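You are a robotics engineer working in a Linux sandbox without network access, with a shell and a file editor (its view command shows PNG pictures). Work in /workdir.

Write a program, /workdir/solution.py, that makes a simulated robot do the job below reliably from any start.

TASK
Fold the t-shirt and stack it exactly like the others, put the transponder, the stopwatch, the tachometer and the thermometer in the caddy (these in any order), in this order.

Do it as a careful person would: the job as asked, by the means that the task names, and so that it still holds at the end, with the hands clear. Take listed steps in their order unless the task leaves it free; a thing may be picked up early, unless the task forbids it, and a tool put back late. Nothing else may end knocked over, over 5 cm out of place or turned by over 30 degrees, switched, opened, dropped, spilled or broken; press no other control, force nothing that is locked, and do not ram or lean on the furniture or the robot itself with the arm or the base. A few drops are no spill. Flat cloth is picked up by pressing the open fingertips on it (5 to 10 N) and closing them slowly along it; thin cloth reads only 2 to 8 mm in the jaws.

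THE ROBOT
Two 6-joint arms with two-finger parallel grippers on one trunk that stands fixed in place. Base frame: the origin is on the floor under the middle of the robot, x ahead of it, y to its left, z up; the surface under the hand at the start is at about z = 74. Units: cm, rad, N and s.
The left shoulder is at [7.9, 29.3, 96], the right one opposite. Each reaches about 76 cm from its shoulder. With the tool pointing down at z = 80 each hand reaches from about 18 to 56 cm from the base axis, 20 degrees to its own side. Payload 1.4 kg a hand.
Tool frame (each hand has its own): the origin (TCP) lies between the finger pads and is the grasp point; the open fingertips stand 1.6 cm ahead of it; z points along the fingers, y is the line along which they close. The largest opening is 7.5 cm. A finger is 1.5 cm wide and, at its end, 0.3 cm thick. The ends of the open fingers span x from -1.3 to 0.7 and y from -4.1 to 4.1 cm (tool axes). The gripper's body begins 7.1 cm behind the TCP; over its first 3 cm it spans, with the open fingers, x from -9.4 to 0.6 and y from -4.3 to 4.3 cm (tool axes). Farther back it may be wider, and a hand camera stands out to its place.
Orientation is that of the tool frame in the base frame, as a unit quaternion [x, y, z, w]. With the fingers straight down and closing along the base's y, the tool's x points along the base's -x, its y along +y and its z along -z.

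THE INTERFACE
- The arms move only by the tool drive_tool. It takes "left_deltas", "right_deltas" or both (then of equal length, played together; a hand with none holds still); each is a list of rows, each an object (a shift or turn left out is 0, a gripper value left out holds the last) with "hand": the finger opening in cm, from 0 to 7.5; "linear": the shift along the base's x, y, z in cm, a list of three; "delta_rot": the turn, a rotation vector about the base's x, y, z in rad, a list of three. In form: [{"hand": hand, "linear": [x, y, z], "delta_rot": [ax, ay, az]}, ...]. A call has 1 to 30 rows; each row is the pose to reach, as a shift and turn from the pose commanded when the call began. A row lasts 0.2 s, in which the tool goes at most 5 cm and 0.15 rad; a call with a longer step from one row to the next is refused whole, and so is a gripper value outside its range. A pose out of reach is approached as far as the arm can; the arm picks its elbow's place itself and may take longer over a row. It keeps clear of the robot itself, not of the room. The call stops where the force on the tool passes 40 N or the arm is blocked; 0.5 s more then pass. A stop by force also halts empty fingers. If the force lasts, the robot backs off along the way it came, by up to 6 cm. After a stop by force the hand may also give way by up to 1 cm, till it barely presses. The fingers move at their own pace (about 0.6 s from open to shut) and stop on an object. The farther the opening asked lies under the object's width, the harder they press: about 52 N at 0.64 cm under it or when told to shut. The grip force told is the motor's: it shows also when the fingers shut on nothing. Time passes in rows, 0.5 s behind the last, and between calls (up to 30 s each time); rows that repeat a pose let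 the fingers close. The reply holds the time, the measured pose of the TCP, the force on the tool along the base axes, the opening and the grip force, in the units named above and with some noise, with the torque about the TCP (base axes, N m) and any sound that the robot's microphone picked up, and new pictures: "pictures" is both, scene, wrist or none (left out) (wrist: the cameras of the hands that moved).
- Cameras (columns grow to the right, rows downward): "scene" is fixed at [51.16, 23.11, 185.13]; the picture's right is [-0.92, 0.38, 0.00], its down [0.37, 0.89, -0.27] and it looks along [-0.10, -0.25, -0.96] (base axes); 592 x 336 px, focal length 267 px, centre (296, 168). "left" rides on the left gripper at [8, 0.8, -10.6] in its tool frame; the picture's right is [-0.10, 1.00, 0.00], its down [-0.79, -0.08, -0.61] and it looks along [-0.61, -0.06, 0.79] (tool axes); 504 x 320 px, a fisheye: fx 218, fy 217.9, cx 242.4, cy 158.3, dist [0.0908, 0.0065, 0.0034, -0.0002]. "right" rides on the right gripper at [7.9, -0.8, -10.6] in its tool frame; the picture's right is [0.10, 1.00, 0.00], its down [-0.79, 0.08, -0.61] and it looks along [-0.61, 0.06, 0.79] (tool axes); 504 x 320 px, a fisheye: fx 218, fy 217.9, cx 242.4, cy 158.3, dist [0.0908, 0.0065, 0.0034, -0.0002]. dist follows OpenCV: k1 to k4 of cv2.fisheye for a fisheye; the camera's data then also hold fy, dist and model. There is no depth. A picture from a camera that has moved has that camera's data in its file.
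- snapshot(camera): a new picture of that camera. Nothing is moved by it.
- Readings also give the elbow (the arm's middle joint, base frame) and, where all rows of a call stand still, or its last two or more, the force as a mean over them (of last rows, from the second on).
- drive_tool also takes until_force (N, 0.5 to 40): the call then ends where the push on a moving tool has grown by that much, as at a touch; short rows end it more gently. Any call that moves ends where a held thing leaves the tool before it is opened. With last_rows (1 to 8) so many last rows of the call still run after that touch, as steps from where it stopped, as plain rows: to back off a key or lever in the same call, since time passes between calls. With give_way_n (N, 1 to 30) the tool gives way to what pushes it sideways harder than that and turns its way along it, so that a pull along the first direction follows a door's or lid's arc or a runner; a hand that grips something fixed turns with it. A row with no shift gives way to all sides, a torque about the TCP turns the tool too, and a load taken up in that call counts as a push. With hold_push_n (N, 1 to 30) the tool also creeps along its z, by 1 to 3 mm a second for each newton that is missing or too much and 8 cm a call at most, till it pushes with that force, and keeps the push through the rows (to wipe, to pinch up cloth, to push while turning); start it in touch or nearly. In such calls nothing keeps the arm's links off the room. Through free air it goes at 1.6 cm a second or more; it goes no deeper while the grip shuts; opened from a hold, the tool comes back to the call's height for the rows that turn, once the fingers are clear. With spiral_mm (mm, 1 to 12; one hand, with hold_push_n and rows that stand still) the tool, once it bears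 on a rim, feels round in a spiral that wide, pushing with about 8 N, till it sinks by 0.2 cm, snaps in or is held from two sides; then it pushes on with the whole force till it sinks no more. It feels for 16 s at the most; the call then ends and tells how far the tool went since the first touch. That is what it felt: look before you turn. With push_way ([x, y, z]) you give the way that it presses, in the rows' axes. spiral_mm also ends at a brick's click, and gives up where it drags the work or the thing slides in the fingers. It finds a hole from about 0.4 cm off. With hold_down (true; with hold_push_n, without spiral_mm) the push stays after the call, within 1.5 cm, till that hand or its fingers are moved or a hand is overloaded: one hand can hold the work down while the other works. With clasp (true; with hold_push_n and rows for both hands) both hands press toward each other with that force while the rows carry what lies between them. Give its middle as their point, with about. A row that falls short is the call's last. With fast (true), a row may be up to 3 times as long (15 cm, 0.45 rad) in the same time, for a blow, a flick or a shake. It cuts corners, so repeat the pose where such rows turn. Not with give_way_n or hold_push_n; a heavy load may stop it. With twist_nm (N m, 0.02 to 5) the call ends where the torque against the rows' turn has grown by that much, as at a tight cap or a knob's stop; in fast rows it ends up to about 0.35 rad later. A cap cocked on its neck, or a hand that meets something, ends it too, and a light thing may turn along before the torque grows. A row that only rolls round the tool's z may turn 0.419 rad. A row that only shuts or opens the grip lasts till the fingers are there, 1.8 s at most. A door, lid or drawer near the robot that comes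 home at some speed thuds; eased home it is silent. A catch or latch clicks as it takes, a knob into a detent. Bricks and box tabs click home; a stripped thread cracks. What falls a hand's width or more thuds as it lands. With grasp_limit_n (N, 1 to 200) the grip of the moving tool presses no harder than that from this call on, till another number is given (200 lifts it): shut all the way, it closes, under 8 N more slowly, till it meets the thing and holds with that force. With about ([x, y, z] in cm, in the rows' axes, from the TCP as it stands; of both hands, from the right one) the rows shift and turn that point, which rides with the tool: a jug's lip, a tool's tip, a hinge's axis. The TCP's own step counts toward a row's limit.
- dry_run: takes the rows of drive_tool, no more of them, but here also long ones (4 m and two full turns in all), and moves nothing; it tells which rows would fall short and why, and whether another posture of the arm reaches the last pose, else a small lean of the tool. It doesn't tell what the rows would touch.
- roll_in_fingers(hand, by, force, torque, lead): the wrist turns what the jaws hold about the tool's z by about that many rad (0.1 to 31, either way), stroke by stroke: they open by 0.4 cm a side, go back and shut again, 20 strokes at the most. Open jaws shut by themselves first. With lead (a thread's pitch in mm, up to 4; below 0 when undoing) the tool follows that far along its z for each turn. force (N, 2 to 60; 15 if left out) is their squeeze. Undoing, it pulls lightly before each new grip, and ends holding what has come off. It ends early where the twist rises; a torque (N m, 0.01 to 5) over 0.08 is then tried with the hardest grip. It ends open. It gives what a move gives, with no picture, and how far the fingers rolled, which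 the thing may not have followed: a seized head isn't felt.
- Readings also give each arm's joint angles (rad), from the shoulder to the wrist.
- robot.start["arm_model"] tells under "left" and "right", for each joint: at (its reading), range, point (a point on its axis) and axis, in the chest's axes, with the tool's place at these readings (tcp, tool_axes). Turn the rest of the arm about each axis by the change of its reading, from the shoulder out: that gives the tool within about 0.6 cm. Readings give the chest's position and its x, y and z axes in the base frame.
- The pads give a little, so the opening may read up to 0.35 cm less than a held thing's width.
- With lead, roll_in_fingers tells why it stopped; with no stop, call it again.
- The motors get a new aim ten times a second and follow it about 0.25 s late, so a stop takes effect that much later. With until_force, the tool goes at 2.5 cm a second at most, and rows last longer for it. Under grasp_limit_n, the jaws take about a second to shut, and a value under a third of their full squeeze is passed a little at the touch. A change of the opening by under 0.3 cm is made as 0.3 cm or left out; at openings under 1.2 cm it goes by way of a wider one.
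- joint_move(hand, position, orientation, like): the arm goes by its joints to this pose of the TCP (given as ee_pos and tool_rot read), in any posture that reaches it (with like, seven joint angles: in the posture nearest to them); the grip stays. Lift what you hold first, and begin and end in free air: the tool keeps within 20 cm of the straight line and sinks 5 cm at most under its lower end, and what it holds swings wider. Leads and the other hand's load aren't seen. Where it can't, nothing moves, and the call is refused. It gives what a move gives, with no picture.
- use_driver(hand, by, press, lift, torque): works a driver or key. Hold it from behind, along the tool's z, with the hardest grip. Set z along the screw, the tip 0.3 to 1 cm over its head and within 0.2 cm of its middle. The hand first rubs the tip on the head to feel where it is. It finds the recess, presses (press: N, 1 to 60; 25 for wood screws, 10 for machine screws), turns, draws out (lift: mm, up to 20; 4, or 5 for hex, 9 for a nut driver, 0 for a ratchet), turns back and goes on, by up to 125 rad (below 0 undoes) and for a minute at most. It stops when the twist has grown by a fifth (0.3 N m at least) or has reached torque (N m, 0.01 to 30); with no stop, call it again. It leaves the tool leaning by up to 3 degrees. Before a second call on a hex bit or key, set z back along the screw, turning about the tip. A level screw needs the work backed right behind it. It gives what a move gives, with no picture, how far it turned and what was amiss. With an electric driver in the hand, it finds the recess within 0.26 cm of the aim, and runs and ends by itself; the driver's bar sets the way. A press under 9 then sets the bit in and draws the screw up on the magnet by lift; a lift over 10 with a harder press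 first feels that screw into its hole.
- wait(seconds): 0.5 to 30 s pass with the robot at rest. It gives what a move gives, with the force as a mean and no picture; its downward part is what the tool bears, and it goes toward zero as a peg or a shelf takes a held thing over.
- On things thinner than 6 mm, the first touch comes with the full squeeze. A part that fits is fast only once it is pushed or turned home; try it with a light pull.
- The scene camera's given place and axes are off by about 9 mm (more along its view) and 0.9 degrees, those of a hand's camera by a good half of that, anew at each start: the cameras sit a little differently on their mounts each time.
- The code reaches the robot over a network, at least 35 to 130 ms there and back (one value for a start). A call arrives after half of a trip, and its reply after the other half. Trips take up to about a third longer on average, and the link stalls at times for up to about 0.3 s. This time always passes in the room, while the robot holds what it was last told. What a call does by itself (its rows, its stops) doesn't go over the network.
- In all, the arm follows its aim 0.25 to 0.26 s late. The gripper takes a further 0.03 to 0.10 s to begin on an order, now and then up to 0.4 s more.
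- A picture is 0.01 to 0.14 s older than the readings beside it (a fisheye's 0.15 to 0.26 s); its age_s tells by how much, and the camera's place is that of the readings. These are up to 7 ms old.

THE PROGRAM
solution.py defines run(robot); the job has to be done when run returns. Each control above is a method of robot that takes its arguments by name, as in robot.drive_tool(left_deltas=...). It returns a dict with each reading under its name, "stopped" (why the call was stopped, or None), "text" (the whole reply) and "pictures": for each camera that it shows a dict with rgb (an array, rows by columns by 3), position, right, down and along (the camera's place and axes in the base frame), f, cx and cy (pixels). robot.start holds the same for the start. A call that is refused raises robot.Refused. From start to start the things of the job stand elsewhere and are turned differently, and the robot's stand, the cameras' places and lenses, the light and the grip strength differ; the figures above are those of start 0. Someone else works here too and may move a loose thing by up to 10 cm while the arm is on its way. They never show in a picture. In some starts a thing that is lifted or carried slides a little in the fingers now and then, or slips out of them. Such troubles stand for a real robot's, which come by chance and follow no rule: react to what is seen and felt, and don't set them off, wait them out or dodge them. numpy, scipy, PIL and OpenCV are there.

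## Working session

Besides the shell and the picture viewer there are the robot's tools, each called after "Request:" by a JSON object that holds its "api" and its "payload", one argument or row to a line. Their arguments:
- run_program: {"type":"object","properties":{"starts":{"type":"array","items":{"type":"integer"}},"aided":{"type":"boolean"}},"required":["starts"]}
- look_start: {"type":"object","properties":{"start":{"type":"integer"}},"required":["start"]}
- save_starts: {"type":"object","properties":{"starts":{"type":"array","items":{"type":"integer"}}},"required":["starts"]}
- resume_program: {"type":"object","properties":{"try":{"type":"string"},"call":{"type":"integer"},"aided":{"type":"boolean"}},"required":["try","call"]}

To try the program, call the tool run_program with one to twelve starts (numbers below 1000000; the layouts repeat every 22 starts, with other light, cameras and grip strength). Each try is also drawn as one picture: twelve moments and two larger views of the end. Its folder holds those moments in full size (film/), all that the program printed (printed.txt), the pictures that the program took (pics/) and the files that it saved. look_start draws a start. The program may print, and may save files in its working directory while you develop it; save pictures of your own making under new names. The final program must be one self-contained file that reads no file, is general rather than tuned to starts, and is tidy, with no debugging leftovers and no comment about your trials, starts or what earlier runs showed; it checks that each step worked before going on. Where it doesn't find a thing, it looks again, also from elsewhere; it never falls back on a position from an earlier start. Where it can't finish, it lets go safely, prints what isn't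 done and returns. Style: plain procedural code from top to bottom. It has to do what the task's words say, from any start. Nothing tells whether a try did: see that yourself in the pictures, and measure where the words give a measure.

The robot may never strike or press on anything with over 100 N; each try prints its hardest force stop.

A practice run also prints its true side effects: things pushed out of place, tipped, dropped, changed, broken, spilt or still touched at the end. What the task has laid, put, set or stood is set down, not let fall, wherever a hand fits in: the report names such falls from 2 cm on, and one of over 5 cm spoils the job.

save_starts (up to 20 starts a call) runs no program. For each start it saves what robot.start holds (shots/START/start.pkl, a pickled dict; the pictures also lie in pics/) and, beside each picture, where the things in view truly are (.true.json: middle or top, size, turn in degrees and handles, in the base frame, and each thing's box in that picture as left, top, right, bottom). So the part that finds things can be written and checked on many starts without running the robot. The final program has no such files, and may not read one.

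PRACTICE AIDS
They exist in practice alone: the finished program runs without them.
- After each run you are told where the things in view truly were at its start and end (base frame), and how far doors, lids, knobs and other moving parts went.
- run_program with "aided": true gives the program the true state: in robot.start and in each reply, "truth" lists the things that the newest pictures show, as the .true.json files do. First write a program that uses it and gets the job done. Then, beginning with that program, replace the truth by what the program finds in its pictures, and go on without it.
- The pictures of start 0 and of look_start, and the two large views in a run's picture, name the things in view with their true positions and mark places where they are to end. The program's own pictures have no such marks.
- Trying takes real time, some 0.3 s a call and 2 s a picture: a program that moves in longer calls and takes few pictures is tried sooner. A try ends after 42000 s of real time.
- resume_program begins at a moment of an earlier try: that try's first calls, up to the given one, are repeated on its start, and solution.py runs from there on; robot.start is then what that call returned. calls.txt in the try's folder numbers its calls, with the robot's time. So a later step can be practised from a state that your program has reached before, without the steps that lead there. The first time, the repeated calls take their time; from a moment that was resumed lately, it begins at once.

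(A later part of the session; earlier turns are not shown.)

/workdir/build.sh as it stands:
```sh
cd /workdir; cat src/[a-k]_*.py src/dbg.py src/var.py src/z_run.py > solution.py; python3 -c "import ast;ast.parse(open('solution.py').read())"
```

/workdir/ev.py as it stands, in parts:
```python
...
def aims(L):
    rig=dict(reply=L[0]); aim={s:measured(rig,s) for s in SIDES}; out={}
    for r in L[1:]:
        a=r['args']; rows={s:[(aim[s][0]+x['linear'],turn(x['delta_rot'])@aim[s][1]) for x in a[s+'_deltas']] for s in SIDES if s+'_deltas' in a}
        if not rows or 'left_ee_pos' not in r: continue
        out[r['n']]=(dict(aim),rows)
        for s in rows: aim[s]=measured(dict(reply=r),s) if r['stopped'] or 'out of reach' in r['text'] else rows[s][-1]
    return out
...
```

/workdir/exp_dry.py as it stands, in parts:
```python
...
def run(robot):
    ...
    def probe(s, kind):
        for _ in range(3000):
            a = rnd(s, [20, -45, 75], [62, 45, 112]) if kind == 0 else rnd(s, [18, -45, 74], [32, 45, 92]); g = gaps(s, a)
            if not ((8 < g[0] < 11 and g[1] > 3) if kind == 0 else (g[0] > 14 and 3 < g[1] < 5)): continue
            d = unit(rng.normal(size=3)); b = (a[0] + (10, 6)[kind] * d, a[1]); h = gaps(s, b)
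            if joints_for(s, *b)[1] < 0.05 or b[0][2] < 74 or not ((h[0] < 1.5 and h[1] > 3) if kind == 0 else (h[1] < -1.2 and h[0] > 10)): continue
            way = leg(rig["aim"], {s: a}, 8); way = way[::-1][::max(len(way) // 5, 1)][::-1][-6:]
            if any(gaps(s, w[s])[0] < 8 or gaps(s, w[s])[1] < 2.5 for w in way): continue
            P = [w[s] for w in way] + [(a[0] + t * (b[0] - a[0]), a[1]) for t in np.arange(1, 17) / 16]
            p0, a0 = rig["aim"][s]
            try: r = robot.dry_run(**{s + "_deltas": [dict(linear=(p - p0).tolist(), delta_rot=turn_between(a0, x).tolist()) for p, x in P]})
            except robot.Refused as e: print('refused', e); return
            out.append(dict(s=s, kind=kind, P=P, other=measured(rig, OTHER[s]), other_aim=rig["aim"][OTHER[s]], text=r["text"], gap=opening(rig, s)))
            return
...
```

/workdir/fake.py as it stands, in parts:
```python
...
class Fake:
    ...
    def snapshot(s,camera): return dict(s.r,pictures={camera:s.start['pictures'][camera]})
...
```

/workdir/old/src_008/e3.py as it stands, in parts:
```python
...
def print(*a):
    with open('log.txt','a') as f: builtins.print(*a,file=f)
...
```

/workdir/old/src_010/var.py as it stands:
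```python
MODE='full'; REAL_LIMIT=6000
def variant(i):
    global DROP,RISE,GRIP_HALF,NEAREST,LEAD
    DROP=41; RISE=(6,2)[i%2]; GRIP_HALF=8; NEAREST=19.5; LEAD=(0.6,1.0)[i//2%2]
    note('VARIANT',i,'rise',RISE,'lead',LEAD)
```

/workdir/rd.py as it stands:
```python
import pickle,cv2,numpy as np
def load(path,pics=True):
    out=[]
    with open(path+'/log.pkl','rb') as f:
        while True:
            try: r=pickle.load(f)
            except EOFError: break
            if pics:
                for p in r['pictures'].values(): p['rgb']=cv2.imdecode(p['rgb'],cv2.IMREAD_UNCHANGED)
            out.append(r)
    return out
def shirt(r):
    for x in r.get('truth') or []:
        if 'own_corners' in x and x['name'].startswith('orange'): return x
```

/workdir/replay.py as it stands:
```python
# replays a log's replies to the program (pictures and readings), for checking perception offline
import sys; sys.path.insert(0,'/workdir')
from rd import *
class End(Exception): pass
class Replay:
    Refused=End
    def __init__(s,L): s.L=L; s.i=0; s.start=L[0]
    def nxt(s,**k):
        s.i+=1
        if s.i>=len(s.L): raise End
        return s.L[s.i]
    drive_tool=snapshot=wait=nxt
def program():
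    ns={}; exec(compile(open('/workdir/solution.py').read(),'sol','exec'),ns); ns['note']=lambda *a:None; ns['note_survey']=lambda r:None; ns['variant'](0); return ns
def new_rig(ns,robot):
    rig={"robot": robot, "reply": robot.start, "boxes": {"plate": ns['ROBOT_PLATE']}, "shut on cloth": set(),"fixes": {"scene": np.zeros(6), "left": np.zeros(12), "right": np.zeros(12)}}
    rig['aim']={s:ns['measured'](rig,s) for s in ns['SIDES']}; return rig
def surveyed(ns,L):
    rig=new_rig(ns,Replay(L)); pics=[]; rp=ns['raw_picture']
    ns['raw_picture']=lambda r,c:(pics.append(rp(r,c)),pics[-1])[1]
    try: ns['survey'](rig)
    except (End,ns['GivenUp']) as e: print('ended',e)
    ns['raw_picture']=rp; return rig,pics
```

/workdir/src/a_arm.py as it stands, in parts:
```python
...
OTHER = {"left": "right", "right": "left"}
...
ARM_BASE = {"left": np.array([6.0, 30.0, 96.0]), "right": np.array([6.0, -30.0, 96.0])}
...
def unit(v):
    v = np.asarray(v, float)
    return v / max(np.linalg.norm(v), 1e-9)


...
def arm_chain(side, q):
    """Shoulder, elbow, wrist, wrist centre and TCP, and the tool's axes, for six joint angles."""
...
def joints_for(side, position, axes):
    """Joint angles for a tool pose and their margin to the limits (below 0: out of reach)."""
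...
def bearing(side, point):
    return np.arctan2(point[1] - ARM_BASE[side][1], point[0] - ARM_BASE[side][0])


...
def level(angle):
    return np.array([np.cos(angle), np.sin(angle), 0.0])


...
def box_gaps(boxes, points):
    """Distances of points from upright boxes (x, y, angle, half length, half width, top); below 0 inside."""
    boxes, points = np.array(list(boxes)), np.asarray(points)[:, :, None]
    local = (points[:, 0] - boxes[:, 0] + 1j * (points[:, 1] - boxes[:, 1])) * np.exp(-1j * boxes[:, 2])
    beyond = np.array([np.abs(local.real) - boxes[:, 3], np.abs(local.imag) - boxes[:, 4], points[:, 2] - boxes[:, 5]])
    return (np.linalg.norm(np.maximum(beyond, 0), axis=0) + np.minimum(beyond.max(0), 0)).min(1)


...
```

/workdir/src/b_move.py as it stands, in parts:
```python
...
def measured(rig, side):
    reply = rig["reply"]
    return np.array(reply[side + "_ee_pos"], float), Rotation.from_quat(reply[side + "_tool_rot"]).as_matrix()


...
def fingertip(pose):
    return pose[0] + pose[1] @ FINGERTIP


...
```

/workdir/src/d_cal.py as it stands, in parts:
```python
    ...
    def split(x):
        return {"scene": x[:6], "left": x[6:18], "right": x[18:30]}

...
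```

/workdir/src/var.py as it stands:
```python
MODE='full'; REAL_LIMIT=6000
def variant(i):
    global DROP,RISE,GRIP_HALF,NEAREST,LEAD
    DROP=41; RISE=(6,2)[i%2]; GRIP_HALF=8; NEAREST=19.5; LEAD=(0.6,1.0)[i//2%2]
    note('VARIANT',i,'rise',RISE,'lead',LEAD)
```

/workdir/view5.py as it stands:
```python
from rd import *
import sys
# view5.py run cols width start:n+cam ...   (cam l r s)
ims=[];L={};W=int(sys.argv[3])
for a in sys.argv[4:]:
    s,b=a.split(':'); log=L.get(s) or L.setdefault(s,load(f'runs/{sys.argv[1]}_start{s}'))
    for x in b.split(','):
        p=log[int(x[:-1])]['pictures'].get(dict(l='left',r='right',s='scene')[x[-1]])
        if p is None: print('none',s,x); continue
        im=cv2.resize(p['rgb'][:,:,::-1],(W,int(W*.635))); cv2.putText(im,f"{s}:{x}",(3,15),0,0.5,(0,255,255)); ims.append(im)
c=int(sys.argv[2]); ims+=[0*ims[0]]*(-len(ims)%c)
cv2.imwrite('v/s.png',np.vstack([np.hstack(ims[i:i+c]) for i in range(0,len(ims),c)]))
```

Request:
{"api": "run_program", "payload": {
  "starts": [3,9],
  "aided": true
}}

```text
start 3: the program ran to its end; ended at 150 s after 253 calls; force stops 0; side effects: none; picture: runs/012_start3/film.png
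truly, at the start (base frame, cm): orange club t-shirt middle [44.0, 5.3, 77.7], its own corners (two of the hem, then the upper outer ends) [[45.2, -1.5, 74.2], [42.2, 2.9, 74.2], [43.0, 16.3, 74.1], [50.3, 3.9, 74.5]], the middle of its top edge [44.7, 8.7, 79.8], 16% lying open; transponder middle [44.0, 33.5, 74.8], turned -105.0 degrees; race caddy top [28.2, 41.7, 74.4], turned -90.0 degrees; stopwatch middle [55.4, 50.1, 74.8], turned -87.0 degrees; tachometer middle [51.2, 43.2, 74.9], turned 72.0 degrees; thermometer middle [59.4, 32.2, 74.9], turned -13.0 degrees; caddy middle [28.2, 41.7, 75.7], turned -90.0 degrees; folded club t-shirt middle [30.1, -32.8, 77.1], turned -89.0 degrees; folded club t-shirt middle [29.9, -33.6, 75.0], turned -91.0 degrees
truly, at the end (base frame, cm): orange club t-shirt middle [44.0, 5.3, 77.7], its own corners (two of the hem, then the upper outer ends) [[45.2, -1.5, 74.2], [42.2, 2.9, 74.2], [43.0, 16.3, 74.1], [50.3, 3.9, 74.5]], the middle of its top edge [44.7, 8.7, 79.8], 16% lying open; transponder middle [44.0, 33.5, 74.8], turned -105.0 degrees; race caddy top [28.2, 41.7, 74.4], turned -90.0 degrees; stopwatch middle [55.4, 50.1, 74.8], turned -87.0 degrees; tachometer middle [51.2, 43.2, 74.9], turned 72.0 degrees; thermometer middle [59.4, 32.2, 74.9], turned -13.0 degrees; folded club t-shirt middle [30.1, -32.8, 77.1], turned -89.0 degrees; folded club t-shirt middle [29.9, -33.6, 75.0], turned -91.0 degrees; washing basket middle [62.1, -28.3, 78.2], turned -10.0 degrees; crumpled tissue middle [39.9, -68.4, 76.7]; small nut socket middle [33.0, -72.2, 77.8], turned 10.0 degrees
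237

start 9: the program ran to its end; ended at 144 s after 288 calls; force stops 0; side effects: none; picture: runs/012_start9/film.png
truly, at the start (base frame, cm): orange club t-shirt middle [42.0, 7.7, 77.7], its own corners (two of the hem, then the upper outer ends) [[40.8, 14.5, 74.2], [43.8, 10.0, 74.2], [43.0, -3.3, 74.1], [35.7, 9.1, 74.5]], the middle of its top edge [41.3, 4.3, 79.8], 17% lying open; transponder middle [47.8, 36.0, 74.8], turned -71.0 degrees; race caddy top [28.2, 41.7, 74.4], turned -90.0 degrees; stopwatch middle [43.4, 45.5, 74.8], turned -99.0 degrees; tachometer middle [43.8, 53.5, 74.9], turned -145.0 degrees; thermometer middle [61.8, 34.0, 74.9], turned 114.0 degrees; caddy middle [28.2, 41.7, 75.7], turned -90.0 degrees; folded club t-shirt middle [31.1, -33.0, 77.1], turned -91.0 degrees; folded club t-shirt middle [30.8, -33.9, 75.0], turned -93.0 degrees
truly, at the end (base frame, cm): orange club t-shirt middle [42.0, 7.7, 77.7], its own corners (two of the hem, then the upper outer ends) [[40.8, 14.5, 74.2], [43.8, 10.0, 74.2], [43.0, -3.3, 74.1], [35.7, 9.1, 74.5]], the middle of its top edge [41.3, 4.3, 79.8], 17% lying open; transponder middle [47.8, 36.0, 74.8], turned -71.0 degrees; race caddy top [28.2, 41.7, 74.4], turned -90.0 degrees; stopwatch middle [43.4, 45.5, 74.8], turned -99.0 degrees; tachometer middle [43.8, 53.5, 74.9], turned -145.0 degrees; thermometer middle [61.8, 34.0, 74.9], turned 114.0 degrees; caddy middle [28.2, 41.7, 75.7], turned -90.0 degrees; washing basket middle [61.6, -33.2, 78.2], turned 0.0 degrees; folded club t-shirt middle [31.1, -33.0, 77.1], turned -91.0 degrees; folded club t-shirt middle [30.8, -33.9, 75.0], turned -93.0 degrees
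truly, parts that move: bit case lid turns from 0 (shut) to 180 (open) degrees: 180 at the start, 180 to 180 on the way, 180 at the end
270
```

```bash
cd /workdir && cat > fitballs.py <<'EOF'
import pickle,re,collections,sys
ns={}; exec(open('src/a_arm.py').read()+open('src/b_move.py').read(),ns); globals().update({k:v for k,v in ns.items() if not k.startswith('__')})
np.set_printoptions(precision=1,suppress=True,linewidth=170,legacy='1.25')
D=sum((pickle.load(open(f'runs/012_start{s}/dry.pkl','rb')) for s in (3,9)),[])
if __name__=='__main__':
    for d in D[:4]: print(d['kind'],len(d['P']),d['text'][:600])
    print(collections.Counter((d['kind'],(re.findall(r'row \d+: ([^;]*)',d['text'])+['none'])[0]) for d in D))
EOF
python3 fitballs.py
```

```text
1 19 every row is in reach
0 21 left hand would fall short: row 13, 14, 15, 16, 17, 18, 19, 20, 21 (row 13: the arm would meet the other arm; short by 0.8 cm and 0.0 rad; no clear posture reaches the last pose from here; it does with the tool turned by [-0.209, -0.157, 0.0] rad about the base axes)
0 22 every row is in reach
1 22 every row is in reach
Counter({(0, 'none'): 208, (0, 'the arm would meet the other arm'): 131, (1, 'none'): 93, (1, "the arm would meet the robot's body"): 75})
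```

```bash
cd /workdir && cat > fitballs2.py <<'EOF'
from fitballs import *
def frames(s,pose):
    q=joints_for(s,*pose)[0]; c=arm_chain(s,q)[0]; ac=level(q[0]+np.pi/2); F=[]
    for i in range(3):
        e=unit(c[i+1]-c[i]); F.append(np.c_[np.cross(e,ac),ac,e,c[i]])
    F.append(np.c_[pose[1],pose[0]]); return np.array(F)
S=[];Pl=[]
for d in D:
    m=re.search(r'short: row ([\d, ]+)\(',d['text']); n=len(d['P']); bad=[int(x)-1 for x in m.group(1).replace(',',' ').split()] if m else []
    if bad and bad[0]<n-17: continue
    idx=[(bad[0],1),(bad[0]-1,0)] if bad else [(n-1,0),(n-4,0),(n-7,0)]
    for i,y in idx:
        if i>=n-17: (Pl if d['kind'] else S).append((frames(d['s'],d['P'][i]),frames(OTHER[d['s']],d['other_aim']),y))
A,B,Y=map(np.array,zip(*S)); PA,_,PY=map(np.array,zip(*Pl))
# capsules: frame, x0,z0, x1,z1, half-y, r, n
C0=[(0,0,0,0,26.4,0,5,7),(1,0,0,0,0,0,4.5,1),(1,4,7,0,25.2,0,4.5,5),(2,0,7.4,0,7.4,0,4.2,1),(2,5,7.4,5,7.4,0,4,1),
    (3,-.3,-.6,-.3,-.6,0,2,1),(3,-2.5,-4,-2.5,-4,0,3.6,1),(3,-4.4,-8.5,-4.4,-8.5,0,5.2,1),(3,-4.4,-13,-4.4,-13,0,4.2,1),(3,3,-13,3,-13,0,1.8,1),(3,8,-11.5,8,-11.5,0,2.2,1),(3,-7,-8.5,-7,-8.5,0,3.5,1)]
P0=np.array([c[1:5]+c[6:7] for c in C0],float)
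def balls(P):
    fr=[];L=[];R=[]
    for c,p in zip(C0,P):
        for t in np.linspace(0,1,c[7]): fr.append(c[0]); L.append([p[0]+t*(p[2]-p[0]),0,p[1]+t*(p[3]-p[1]),1]); R.append(p[4])
    return np.array(fr),np.array(L),np.array(R)
def ev(x):
    P=P0+x[:-4].reshape(-1,5); fr,L,R=balls(P); w=lambda F:np.einsum('nbij,bj->nbi',F[:,fr],L)
    G=np.linalg.norm(w(A)[:,:,None]-w(B)[:,None],axis=3)-R[:,None]-R
    p=w(PA); g=(box_gaps([(4,0,0,13.5+x[-3],43+x[-4],89+x[-2])],p.reshape(-1,3)).reshape(len(p),-1)-R)[:,6:]
    return G.min((1,2)),g.min(1)-x[-1],G,g
def res(x):
    g,h=ev(x)[:2]; return np.r_[np.logaddexp(0,4*(2*Y-1)*(g-3))/4,np.logaddexp(0,4*(2*PY-1)*(h-1))/4,0.15*x]
def rep(x):
    g,h,G,H=ev(x); print('arm coll',np.percentile(g[Y==1],[5,25,50,75,95,100]),'free',np.percentile(g[Y==0],[0,5,25,50]),'plate coll',np.percentile(h[PY==1],[5,50,95,100]),'free',np.percentile(h[PY==0],[0,5,25]))
x=np.zeros(P0.size+4); rep(x)
x=optimize.least_squares(res,x,max_nfev=60).x; rep(x); print(P0+x[:-4].reshape(-1,5),x[-4:])
g,h,G,H=ev(x); print(np.bincount(np.ravel([np.unravel_index(a.argmin(),a.shape) for a in G[Y==1]])),np.bincount(H[PY==1].argmin(1)+6))
EOF
timeout 500 python3 fitballs2.py
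```

```text
arm coll [-0.8 -0.1  0.6  1.3  2.4  3.3] free [-1.6 -0.3  1.   1.9] plate coll [-2.1 -0.7  3.1  4.1] free [-2.7 -2.  -1.3]
arm coll [1.5 2.3 2.9 3.5 4.1 5.5] free [1.4 2.6 3.9 4.9] plate coll [-0.1  1.   2.7  4.5] free [-0.4  0.3  1.2]
[[  1.3   0.2   3.1  29.    3.8]
 [  2.2   0.6   0.   -0.    6.2]
 [  5.    5.8   1.3  25.6   3.2]
 [  1.3   6.3  -0.    7.4   2.9]
 [  6.1   6.5   5.    7.4   2.6]
 [ -1.4  -1.9  -0.3  -0.6   1.4]
 [ -0.3  -6.   -2.5  -4.    2.3]
 [ -5.6  -8.   -4.4  -8.5   3.2]
 [ -3.8 -12.6  -4.4 -13.    1.8]
 [  2.3 -13.    3.  -13.   -0.1]
 [  8.  -12.5   8.  -11.5   0. ]
 [ -5.6  -8.7  -7.   -8.5   2.6]] [ 2.5  5.2  4.  -5.3]
[  0   0   0   0   1   0   0   3   0   2   3   7  21   7 136  12   9  34   1   1  25] [ 0  0  0  0  0  0  0  0  0  0  0  0  0  0  0 24 27 17  0  0  4]
```

```bash
cd /workdir && python3 - <<'EOF'
s=open('fitballs2.py').read()
s=s.replace("A,B,Y=map(","""import ev as E
from rd import load
for st,n in ((10,60),(0,75),(7,74),(5,28),(8,27)):
    L=load(f'runs/010_start{st}',False); aim,rows=E.aims(L)[n]; k=int(re.search(r'row (\\d+)',L[n]['text']).group(1))-1
    S.append((frames('left',rows['left'][k]),frames('right',rows['right'][k]),1))
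L=load('runs/010_start1',False); Pl.append((frames('right',E.aims(L)[49][1]['right'][20]),S[0][0],1))
A,B,Y=map(""")
s=s.replace("(g-3)","(g-1)").replace("0.15*x]","0.5*x]").replace("np.logaddexp(0,4*(2*PY-1)*(h-1))/4,","")
s+='''
print('real',g[-5:],h[-1]); 
for i in np.argsort(-h*PY)[:9]: print(round(h[i],1),H[i].argmin()+6,'tcp',PA[i][3][:,3],'cam',PA[i][3]@[8,0,-11.5,1],'body',PA[i][3]@[-5,0,-8.5,1],'sh',PA[i][0][:,3])
'''
open('fitballs2.py','w').write(s)
EOF
sh build.sh; timeout 500 python3 fitballs2.py
```

```text
arm coll [-0.8 -0.1  0.6  1.3  2.4  3.3] free [-1.6 -0.3  1.   1.9] plate coll [-2.1 -0.7  3.1  4.1] free [-2.7 -2.  -1.3]
arm coll [-0.5  0.3  0.9  1.5  2.2  3.3] free [-0.8  0.6  1.8  2.8] plate coll [-1.5 -0.1  3.5  4.6] free [-2.3 -1.1 -0.3]
[[  0.4  -0.1   0.3  26.9   5.5]
 [  0.    0.    0.    0.    4.5]
 [  3.3   6.8   1.3  25.4   4.2]
 [  0.1   6.3   0.    7.4   4.2]
 [  6.3   6.6   5.    7.4   3.5]
 [ -1.3  -0.6  -0.3  -0.6   1.4]
 [ -2.   -5.5  -2.5  -4.    3.9]
 [ -5.   -8.   -4.4  -8.5   4.6]
 [ -4.  -13.   -4.4 -13.    3.2]
 [  2.7 -12.9   3.  -13.    1.1]
 [  7.9 -12.3   8.  -11.5   1.1]
 [ -6.5  -8.6  -7.   -8.5   2.9]] [0. 0. 0. 0.]
[  0   0   0   0   0   2   5   0   1   3   1   8  19   7 140   8  14  36   2   1  25] [ 0  0  0  0  0  0  0  0  0  0  0  0  0  0  0 11 38 18  0  0  6]
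real [ 0.7  0.9  0.9 -0.3  1.3] 1.3704562445824893
4.6 16 tcp [ 22.9 -27.4  91.3] cam [ 11.5 -27.4  99.4] body [ 23.3 -33.5  99. ] sh [  7.8 -30.9  96. ]
4.5 16 tcp [ 22.1 -30.4  91.5] cam [ 11.5 -29.2 100.5] body [ 22.7 -36.3  99.3] sh [  7.7 -31.1  96. ]
4.0 20 tcp [24.8 24.2 84.6] cam [14.3 27.6 93.3] body [27.3 24.8 94.1] sh [ 8.  29.6 96. ]
3.7 16 tcp [ 22.2 -38.8  89.2] cam [ 14.3 -28.4  94.2] body [ 26.9 -32.7  95.3] sh [  8.  -29.6  96. ]
3.3 16 tcp [ 23.4 -29.6  86.1] cam [ 13.5 -27.5  95.8] body [ 26.3 -31.1  95.4] sh [  8.  -30.1  96. ]
2.7 16 tcp [ 22.7 -35.6  86.3] cam [ 13.3 -30.5  95.3] body [ 25.5 -35.9  95.7] sh [  7.9 -30.5  96. ]
2.0 15 tcp [19.7 31.7 89.1] cam [ 12.2  27.4 100.1] body [22.9 35.  97.9] sh [ 7.9 30.6 96. ]
1.4 17 tcp [ 23.6 -15.4  75.5] cam [ 31.3 -25.5  81.4] body [ 23.7 -15.3  85.4] sh [  7.8 -29.1  96. ]
1.3 16 tcp [19.4 19.  82.4] cam [22.  32.5 84.9] body [25.2 20.7 90.2] sh [ 8.  29.7 96. ]
```

```bash
cd /workdir && cat > pinchstat.py <<'EOF'
from ev import *
T=[];Lg=[]
for st in range(12):
    L=load(f'runs/010_start{st}',False); A=aims(L); ok=True
    for r in L:
        if r['n'] in A:
            bad=r['stopped'] or 'out of reach' in r['text']
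            if 'look_at' in r['who']: ok=not bad
            if bad: ok=False
            if not ok: break
            for s,rows in A[r['n']][1].items():
                c=fingertip(rows[-1]); m=fingertip(measured(dict(reply=r),s)); o=level(bearing(s,c)); rad=np.linalg.norm((c-ARM_BASE[s])[:2])
                row=[rad,np.arccos(-rows[-1][1][2,2]),(m-c)@o,np.cross(o,m-c)[2],m[2],m[2]-c[2],r[s+'_ft_force'][2],r[s+'_finger_gap'],st,r['n']]
                if r['who'].endswith('pinch') and r['args'][s+'_deltas'][-1].get('hand')==0: T.append(row)
                if r['who'].endswith('glide') and c[2]<81: Lg.append(row)
np.set_printoptions(precision=2)
for nm,T in (('pinch',np.array(T)),('lay',np.array(Lg))):
    print(nm,'rad lean out side z dz Fz gap')
    for a,b in ((0,30),(30,42),(42,52),(52,58),(58,62),(62,80)):
        k=(T[:,0]>a)&(T[:,0]<=b)
        if k.any(): print(k.sum(),T[k,:8].mean(0),T[k,2:7].std(0),'miss',(T[k,7]<.08).sum())
    print(T[T[:,7]<.08])
EOF
python3 pinchstat.py; sed -n '/^#51/,/^#61/p' runs/010_start9/log.txt | grep -v None | cut -c1-200
```

```text
pinch rad lean out side z dz Fz gap
28 [25.46   nan  0.18  0.02 74.31  1.81 15.33  0.32] [0.7  0.58 0.31 0.31 4.33] miss 0
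19 [36.8    nan  0.49 -0.17 74.42  1.96  9.3   0.31] [0.68 0.59 0.31 0.32 2.47] miss 1
43 [47.41   nan  0.54 -0.01 74.44  1.98  5.87  0.31] [0.59 0.64 0.42 0.43 1.69] miss 4
20 [54.39  0.29  1.32  0.04 74.41  1.98  4.52  0.28] [0.7  0.57 0.57 0.57 1.79] miss 1
19 [59.58  0.62  1.78  0.21 74.71  2.25  3.44  0.28] [0.62 0.55 0.91 0.85 1.55] miss 2
2 [65.5   0.87  1.93 -0.72 75.21  2.71  2.75  0.24] [0.03 0.07 0.17 0.17 0.85] miss 0
[[45.22   nan  0.13 -0.23 74.63  2.13  5.7   0.    2.   29.  ]
 [51.73  0.09 -0.56 -0.43 74.66  2.16  5.    0.    3.   22.  ]
 [44.23   nan  1.05 -0.99 74.28  1.78  5.    0.    4.   17.  ]
 [37.65  0.13  0.3  -0.7  74.27  1.77  9.6   0.    4.   55.  ]
 [60.65  0.61  0.44  0.55 72.86  0.36  0.9   0.    6.   45.  ]
 [55.36  0.27  0.46  0.15 72.9   0.4   1.1   0.    6.   52.  ]
 [46.69   nan  0.25  0.6  74.51  2.01  5.4   0.    9.   22.  ]
 [60.39  0.56  1.21 -0.64 74.49  1.99  2.6   0.    9.   34.  ]]
lay rad lean out side z dz Fz gap
61 [23.1   0.31  0.55  0.01 75.67  0.23  1.58  0.29] [0.72 0.44 0.5  0.17 1.06] miss 0
21 [35.05  0.56  0.18  0.06 76.27  0.22  0.61  0.26] [0.39 0.2  1.06 0.16 1.22] miss 0
10 [47.22  0.42  0.25 -0.25 76.35  0.43  0.68  0.28] [0.41 0.46 1.03 0.54 1.32] miss 0
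3 [53.22  0.27  0.13  0.44 75.66  0.36  0.13  0.3 ] [0.29 0.27 0.16 0.16 0.53] miss 0
6 [60.38  0.42 -0.04 -0.14 75.68  0.38  0.48  0.24] [0.15 0.4  0.69 0.69 2.18] miss 0
8 [66.98  0.76 -0.17  0.01 77.18  0.53  0.79  0.34] [0.15 1.03 1.8  0.36 1.6 ] miss 0
[]
LOOK A[22.  22.6 74.6] B[55.8 26.6 75. ] C[67.  -5.8 74.1] D[ 25.6 -11.5  74.1] N[ 47.4 -19.6  74.2] top 76.6 open 0.92
MATCH [38.83, 25.6, 3.3] agree 0.78 area 1664.375 white 0.0 False
FLAT missing [0.0, 26.125] outside 0.0 awkward 3.2
FOLD {'left': 7.1, 'right': 14.3} cost 0.46
PINCH {'left': (array([52.5, 24.3]), -2.97, [-0.01, 0.05, -1.0], -1.35), 'right': (array([62.8, -8.5]), -3.57, [0.4, 0.36, -0.84], 0.86)}
#52 t=141.0 real=3292 fold_side/fold_over/pinch L[53.8 24.  75.9] F[ 3 -1  6] g0.28/52 R[63.5 -9.2 75.9] F[-1 -1  3] g0.0/40 
#53 t=144.2 real=3395 fold_side/fold_over/pinch R[63.3 -8.4 75.9] F[ 3 -1  5] g0.0/40 
#54 t=145.8 real=3447 fold_side/fold_over/pinch/let_go L[52.6 24.  86.8] F[ 3 -1  0] g5.04/0 R[59.8 -9.9 85.5] F[-2 -1 -1] g4.98/0 
#55 t=148.6 real=3461 look_at_shirt L[ 21.9  45.6 100.8] F[-2 -1 -2] g5.04/0 R[ 22. -35. 101.] F[1 0 0] g4.98/0 
LOOK A[22.6 23.1 74.9] B[54.1 27.3 74.3] C[66.5 -6.9 75.2] D[ 25.6 -11.5  74.1] N[ 47.3 -19.6  74.2] top 77.2 open 0.9
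HALF -1 [16.3 17.1 17.4 17.5 19.9 21.1 20.6]
FOLD {'left': 5.3, 'right': 15.3} cost 0.33
PINCH {'left': (array([51.5, 24.5]), -2.97, [-0.0, 0.0, -1.0], -1.4), 'right': (array([62.9, -6.3]), -3.57, [0.37, 0.49, -0.79], 0.93)}
#57 t=154.1 real=3533 fold_side/fold_over/pinch L[53.  24.3 75.9] F[ 4 -1  6] g0.24/52 R[64.2 -7.  76. ] F[3 0 4] g0.16/0 
#58 t=158.3 real=3684 fold_side/fold_over/glide L[45.7 22.8 77.3] F[0 0 2] g0.24/52 R[46.7 -9.  77.3] F[0 0 1] g0.0/40 
#59 t=160.1 real=3749 fold_side/fold_over/let_go L[42.6 22.7 89.2] F[-1  0 -2] g5.04/0 R[43.6 -9.6 89. ] F[-2 -2 -2] g5.0/0 
#60 t=164.8 real=3773 look_at_shirt L[ 21.9  45.5 101. ] F[-3 -2 -2] g5.04/0 R[ 21.8 -35.1 100.8] F[ 0  0 -1] g5.0/0 /workdir/pinchstat.py:13: RuntimeWarning: invalid value encountered in arccos
  row=[rad,np.arccos(-rows[-1][1][2,2]),(m-c)@o,np.cross(o,m-c)[2],m[2],m[2]-c[2],r[s+'_ft_force'][2],r[s+'_finger_gap'],st,r['n']]
```

```bash
cd /workdir && python3 - <<'EOF'
from rd import *
for st,ns in ((1,(62,66,68)),(11,(66,69,71)),(0,(68,73)),(7,(67,72)),(10,(54,59))):
    L=load(f'runs/010_start{st}',False)
    for n in ns:
        t=shirt(L[n]); print(st,n,t['own_corners'],t['neck'],t['top_z'],t['centre'])
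EOF
cat > solution.py <<'EOF'
import time,os
def run(robot):
    t=time.time()
    for i in range(12): robot.snapshot(camera="scene")
    print(round(t%10000),round(time.time()%10000),list(robot.start)[-6:],os.path.exists('/workdir/src'))
EOF
head -20 runs/009_start4/calls.txt | cut -c1-100
```

```text
1 62 [[38.6, -22.0, 77.6], [50.9, -23.0, 77.6], [51.9, -11.4, 76.4], [40.4, -12.3, 76.3]] [45.7, -24.9, 74.2] 80.1 [46.3, -12.6, 75.6]
1 66 [[23.7, -31.4, 99.8], [17.9, -43.9, 100.3], [43.8, -31.6, 74.7], [35.3, -24.2, 74.9]] [44.9, -27.5, 74.2] 102.4 [31.9, -32.7, 82.9]
1 68 [[37.1, -31.4, 80.9], [36.7, -44.9, 81.4], [44.0, -31.5, 74.3], [35.3, -24.2, 74.9]] [44.9, -27.5, 74.2] 84.1 [34.1, -33.2, 78.2]
11 66 [[40.0, -20.3, 77.1], [53.0, -15.0, 78.5], [49.9, -5.4, 75.8], [40.3, -9.9, 76.2]] [46.4, -21.6, 74.2] 79.4 [44.5, -10.4, 75.4]
11 69 [[19.3, -31.2, 101.0], [21.9, -44.0, 100.5], [28.6, -28.8, 78.2], [26.3, -26.1, 94.4]] [27.3, -31.3, 79.7] 102.3 [25.1, -29.8, 88.5]
11 71 [[33.2, -30.8, 79.7], [36.2, -46.8, 80.5], [28.5, -28.9, 76.9], [40.1, -30.0, 79.1]] [27.0, -31.3, 78.3] 84.4 [32.5, -31.0, 78.9]
0 68 [[49.7, -18.8, 76.6], [36.9, -19.5, 75.7], [41.8, 18.1, 76.8], [47.0, 10.8, 77.0]] [43.7, 25.8, 74.2] 78.3 [43.3, 4.4, 74.9]
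0 73 [[48.4, 21.2, 78.2], [38.3, 22.3, 76.5], [41.6, 17.4, 76.7], [47.1, 11.1, 75.9]] [43.2, 25.2, 74.2] 80.3 [43.6, 12.3, 75.5]
7 67 [[58.1, -15.3, 74.2], [40.4, -19.8, 75.4], [38.5, 12.5, 78.7], [48.4, 13.8, 77.7]] [43.6, 26.0, 74.2] 78.7 [45.0, 4.9, 75.0]
7 72 [[51.1, 20.0, 77.0], [38.2, 21.7, 76.9], [39.0, 12.8, 76.6], [48.9, 13.2, 76.5]] [43.9, 24.9, 74.2] 80.8 [44.4, 12.7, 75.6]
10 54 [[45.7, -10.2, 77.1], [35.5, -10.0, 76.0], [41.8, 22.9, 78.8], [48.0, 22.6, 76.6]] [46.9, 35.7, 74.2] 78.8 [43.6, 14.3, 74.9]
10 59 [[50.2, 29.1, 77.6], [38.2, 35.8, 76.0], [42.0, 22.9, 77.1], [48.5, 22.1, 75.5]] [46.3, 34.6, 74.2] 79.8 [44.9, 22.9, 75.6]
1 1.5 s drive_tool
2 1.5 s snapshot
3 4.5 s drive_tool
4 4.6 s snapshot
5 4.7 s snapshot
6 7.3 s drive_tool
7 7.4 s snapshot
8 7.6 s snapshot
9 10.8 s drive_tool
10 10.9 s snapshot
11 11.0 s snapshot
12 15.6 s drive_tool
13 15.7 s snapshot
14 15.8 s snapshot
15 21.2 s drive_tool
16 21.5 s snapshot
```

Request:
{"api": "resume_program", "payload": {
  "try": "009_start4",
  "call": 3,
  "aided": true
}}

```text
start 4: the program ran to its end; ended at 6 s after 12 calls; force stops 0; side effects: none; picture: runs/013_start4/film.png
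truly, at the start (base frame, cm): orange club t-shirt middle [44.0, -4.7, 77.7], its own corners (two of the hem, then the upper outer ends) [[45.2, -11.5, 74.2], [42.2, -7.1, 74.2], [43.0, 6.3, 74.1], [50.3, -6.1, 74.5]], the middle of its top edge [44.7, -1.3, 79.8], 16% lying open; transponder middle [64.3, 21.9, 74.8], turned -147.0 degrees; race caddy top [28.2, 31.7, 74.4], turned -90.0 degrees; stopwatch middle [55.1, 39.6, 74.8], turned -80.0 degrees; tachometer middle [42.2, 31.2, 74.9], turned -6.0 degrees; thermometer middle [48.8, 25.7, 74.9], turned -32.0 degrees; caddy middle [28.2, 31.7, 75.7], turned -90.0 degrees; folded club t-shirt middle [30.1, -42.8, 77.1], turned -89.0 degrees; folded club t-shirt middle [29.9, -43.6, 75.0], turned -91.0 degrees
truly, at the end (base frame, cm): orange club t-shirt middle [44.0, -4.7, 77.7], its own corners (two of the hem, then the upper outer ends) [[45.2, -11.5, 74.2], [42.2, -7.1, 74.2], [43.0, 6.3, 74.1], [50.3, -6.1, 74.5]], the middle of its top edge [44.7, -1.3, 79.8], 16% lying open; transponder middle [64.3, 21.9, 74.8], turned -147.0 degrees; race caddy top [28.2, 31.7, 74.4], turned -90.0 degrees; stopwatch middle [55.1, 39.6, 74.8], turned -80.0 degrees; tachometer middle [42.2, 31.2, 74.9], turned -6.0 degrees; thermometer middle [48.8, 25.7, 74.9], turned -32.0 degrees; folded club t-shirt middle [30.1, -42.8, 77.1], turned -89.0 degrees; folded club t-shirt middle [29.9, -43.6, 75.0], turned -91.0 degrees; caddy middle [28.2, 31.7, 75.7], turned -90.0 degrees; washing basket middle [61.8, -40.0, 78.2], turned -17.0 degrees
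5640 5648 ["right joints allow a turn about the tool's z of", 'chest position', 'chest axes', 'truth', 'pictures', 'arm_model'] True
```

Request:
{"api": "resume_program", "payload": {
  "try": "009_start5",
  "call": 3,
  "aided": true
}}

```text
start 5: the program ran to its end; ended at 5 s after 12 calls; force stops 0; side effects: none; picture: runs/014_start5/film.png
truly, at the start (base frame, cm): orange club t-shirt middle [47.0, 7.7, 77.7], its own corners (two of the hem, then the upper outer ends) [[45.8, 14.5, 74.2], [48.8, 10.0, 74.2], [48.0, -3.3, 74.1], [40.7, 9.1, 74.5]], the middle of its top edge [46.3, 4.3, 79.8], 17% lying open; transponder middle [46.2, 33.2, 74.8], turned -71.0 degrees; race caddy top [33.2, 41.7, 74.4], turned -90.0 degrees; stopwatch middle [59.9, 41.8, 74.8], turned 97.0 degrees; tachometer middle [47.4, 55.3, 74.9], turned 98.0 degrees; thermometer middle [57.7, 32.3, 74.9], turned -62.0 degrees; caddy middle [33.2, 41.7, 75.7], turned -90.0 degrees; folded club t-shirt middle [37.8, -32.0, 77.1], turned -87.0 degrees; folded club t-shirt middle [37.7, -32.6, 75.0], turned -90.0 degrees
truly, at the end (base frame, cm): orange club t-shirt middle [47.0, 7.7, 77.7], its own corners (two of the hem, then the upper outer ends) [[45.8, 14.5, 74.2], [48.8, 10.0, 74.2], [48.0, -3.3, 74.1], [40.7, 9.1, 74.5]], the middle of its top edge [46.3, 4.3, 79.8], 17% lying open; transponder middle [46.2, 33.2, 74.8], turned -71.0 degrees; race caddy top [33.2, 41.7, 74.4], turned -90.0 degrees; stopwatch middle [59.9, 41.8, 74.8], turned 97.0 degrees; tachometer middle [47.4, 55.3, 74.9], turned 98.0 degrees; thermometer middle [57.7, 32.3, 74.9], turned -62.0 degrees; folded club t-shirt middle [37.8, -32.0, 77.1], turned -87.0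 degrees; caddy middle [33.2, 41.7, 75.7], turned -90.0 degrees; folded club t-shirt middle [37.7, -32.6, 75.0], turned -90.0 degrees; washing basket middle [68.8, -31.1, 78.2], turned 3.0 degrees
5696 5703 ["right joints allow a turn about the tool's z of", 'chest position', 'chest axes', 'truth', 'pictures', 'arm_model'] True
```

```bash
cd /workdir && ls old/src_008; grep -n -A42 'def cross_fold' old/src_008/*.py | cut -d- -f3- | cut -c1-170 | head -75; for s in 1 8 10 11; do python3 - <<EOF
from rd import *
L=load('runs/008_start$s',False); print($s,[(r['n'],''.join(c[0] for c in r['pictures']),r['who'].split('/')[0][:9]) for r in L if r['pictures'] and r['n']>22])
EOF
done
```

```text
a_arm.py
b_move.py
b_move0.py
c_cam.py
d_cal.py
dbg.py
e1.py
e2.py
e3.py
e4.py
e5.py
e_pinch.py
f_air.py
g_shape.py
1 [(23, 'srl', 'go'), (24, 'rl', 'go'), (27, 'rl', 'go'), (29, 'srl', 'go'), (31, 'rl', 'go'), (33, 'srl', 'go'), (35, 'l', 'go'), (37, 'srl', 'go'), (39, 'srl', 'go'), (40, 'sr', 'go'), (43, 'sr', 'go')]
8 [(23, 'rl', 'go'), (26, 'l', 'go'), (28, 'r', 'go'), (30, 'l', 'go'), (32, 'srl', 'go'), (34, 'r', 'go'), (36, 'l', 'go'), (38, 'r', 'go'), (40, 'srl', 'go')]
10 [(25, 'r', 'go'), (27, 'r', 'go'), (29, 'r', 'go'), (38, 'srl', 'go'), (45, 'srl', 'go')]
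11 [(30, 'srl', 'go'), (31, 'rl', 'go'), (33, 'rl', 'go'), (35, 'srl', 'go'), (37, 'rl', 'go'), (39, 'srl', 'go'), (41, 'l', 'go'), (43, 'srl', 'go'), (45, 'srl', 'go'), (46, 'sr', 'go'), (49, 'sr', 'go')]
```

```bash
cd /workdir && python3 view5.py 008 5 380 1:33s,35l,37s,39r,39l,40r,43r 11:39s,41l,43s,45r,45l,46r,49r; tail -62 old/src_008/e5.py | cut -c1-190 | head -50
```

```text
        hand_over(rig,side); side=OTHER[side]
    mid=hang_point(rig)-L/2*UP; half=(L-2)/2*np.array([0,SIGN[side]*0.75,-0.66])
    drive(rig,stage({side:pose_at(side,mid+half,tilt=0.6),OTHER[side]:pose_at(OTHER[side],mid-half,tilt=0.6)}))
    yaws={s:-SIGN[s]*1.2 for s in SIDES}
    span=stretch(rig,L-1,yaws,112)
    lay(rig,min(span-1,hi-lo-6),yaws,30,29,-1); let_go(rig,SIDES,np.pi)
    A,B,C,D,N,c=look(rig,'diagonal')
    if A[0]>B[0]: A,B,C,D=B,A,D,C; chir=-1
    else: chir=1
    ib=unit(unit(A-B)+unit(C-B)); LEN=44
    if sideways:
        rise={}
        for rnd in range(2):
            if rnd==0: ic=unit(c-C); p,q=B+(bite+1)*ib,C+bite*ic
            else:
                v=unit(N-(A+B)/2); u=np.cross(UP,v); u*=np.sign(u[0])
                if A[0]<B[0]: A,B,C,D=B,A,D,C; chir=-chir
                ib=ic=u; p,q=B+bite*u+2*v,C+bite*u-0.5*v
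            b_left=p[1]>q[1]; way=1 if (b_left==(chir>0)) else -1
            yaws=pair(rig,p,q,angle_of(ib),angle_of(ic))
            rise={'left':0 if b_left else 8,'right':8 if b_left else 0}
            span=stretch(rig,31,yaws,117,rise)
            lay(rig,span-0.5,yaws,39,32 if way<0 else 61,way,rise); let_go(rig,SIDES,0 if way>0 else np.pi)
            A2,B2,C2,D2,N,c=look(rig,'sideways')
            A,B,C,D=(A2,B2,C2,D2) if chir>0 else (B2,A2,D2,C2)
            if DBG['truth']['lies_open']>0.88: break
    else:
        ia=unit(unit(B-A)+unit(c-A)); p,q=B+(bite+1)*ib,A+bite*ia
        b_left=p[1]>q[1]; way=-1 if (b_left==(chir>0)) else 1
        yaws=pair(rig,p,q,angle_of(ib),angle_of(ia))
        span=stretch(rig,26,yaws,121)
        lay(rig,span-0.5,yaws,41,25 if way<0 else 61,way); let_go(rig,SIDES,0 if way>0 else np.pi)
        A,B,C,D,N,c=look(rig,'hem')
    if DBG['truth']['lies_open']<0.6: return
    A,B,C,D,N=[np.r_[p[:2],TABLE] for p in DBG['truth']['own_corners']+[DBG['truth']['neck']]]
    drive(rig,stage({s:pose_at(s,[46,rig['middle']+SIGN[s]*16,104],-SIGN[s]*1.2,0.7) for s in SIDES},hold=2),pictures='wrist')
    if not sideways: drive(rig,stage({s: pose_at(s,[28,SIGN[s]*33,102],-SIGN[s]*0.8,0.6) for s in SIDES}))
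    M=(A+B)/2; v=unit(N-M); u=np.cross(UP,v); u*=np.sign(u@(B-A)); LEN=(N-M)@v+1.5; note('LEN',LEN,'W',(B-A)@u)
    for sg,hem,slv in sorted(((1,B,C),(-1,A,D)),key=lambda e:-e[1][0]):
        w=-sg*u; ps=slv+(bite+0.7)*w-2.5*v; ph=hem+bite*w+2.5*v
        js=(ps,angle_of(w),(M-ps)@w-10.7); jh=(ph,angle_of(w),(M-ph)@w-hemhalf)
        if sideways: fold(rig,dict(zip(SIDES,(js,jh) if v[1]>0 else (jh,js))))
        else:
            s='left' if w[1]<0 else 'right'
            fold(rig,{s:js}); take_picture(rig,OTHER[s]); fold(rig,{s:jh})
        look(rig,'side fold')
    crease=LEN-23
    over=(v[1]>0) if sideways else (v[0]>0)
    w=-v if over else v; end=N+1.0*v if over else M; d=(22.5 if over else crease)-4
    if sideways: fold(rig,{'left':(end+(5 if over else 4)*w,angle_of(w),d-over)},gap=5.5,high=0.8,land=3)
```

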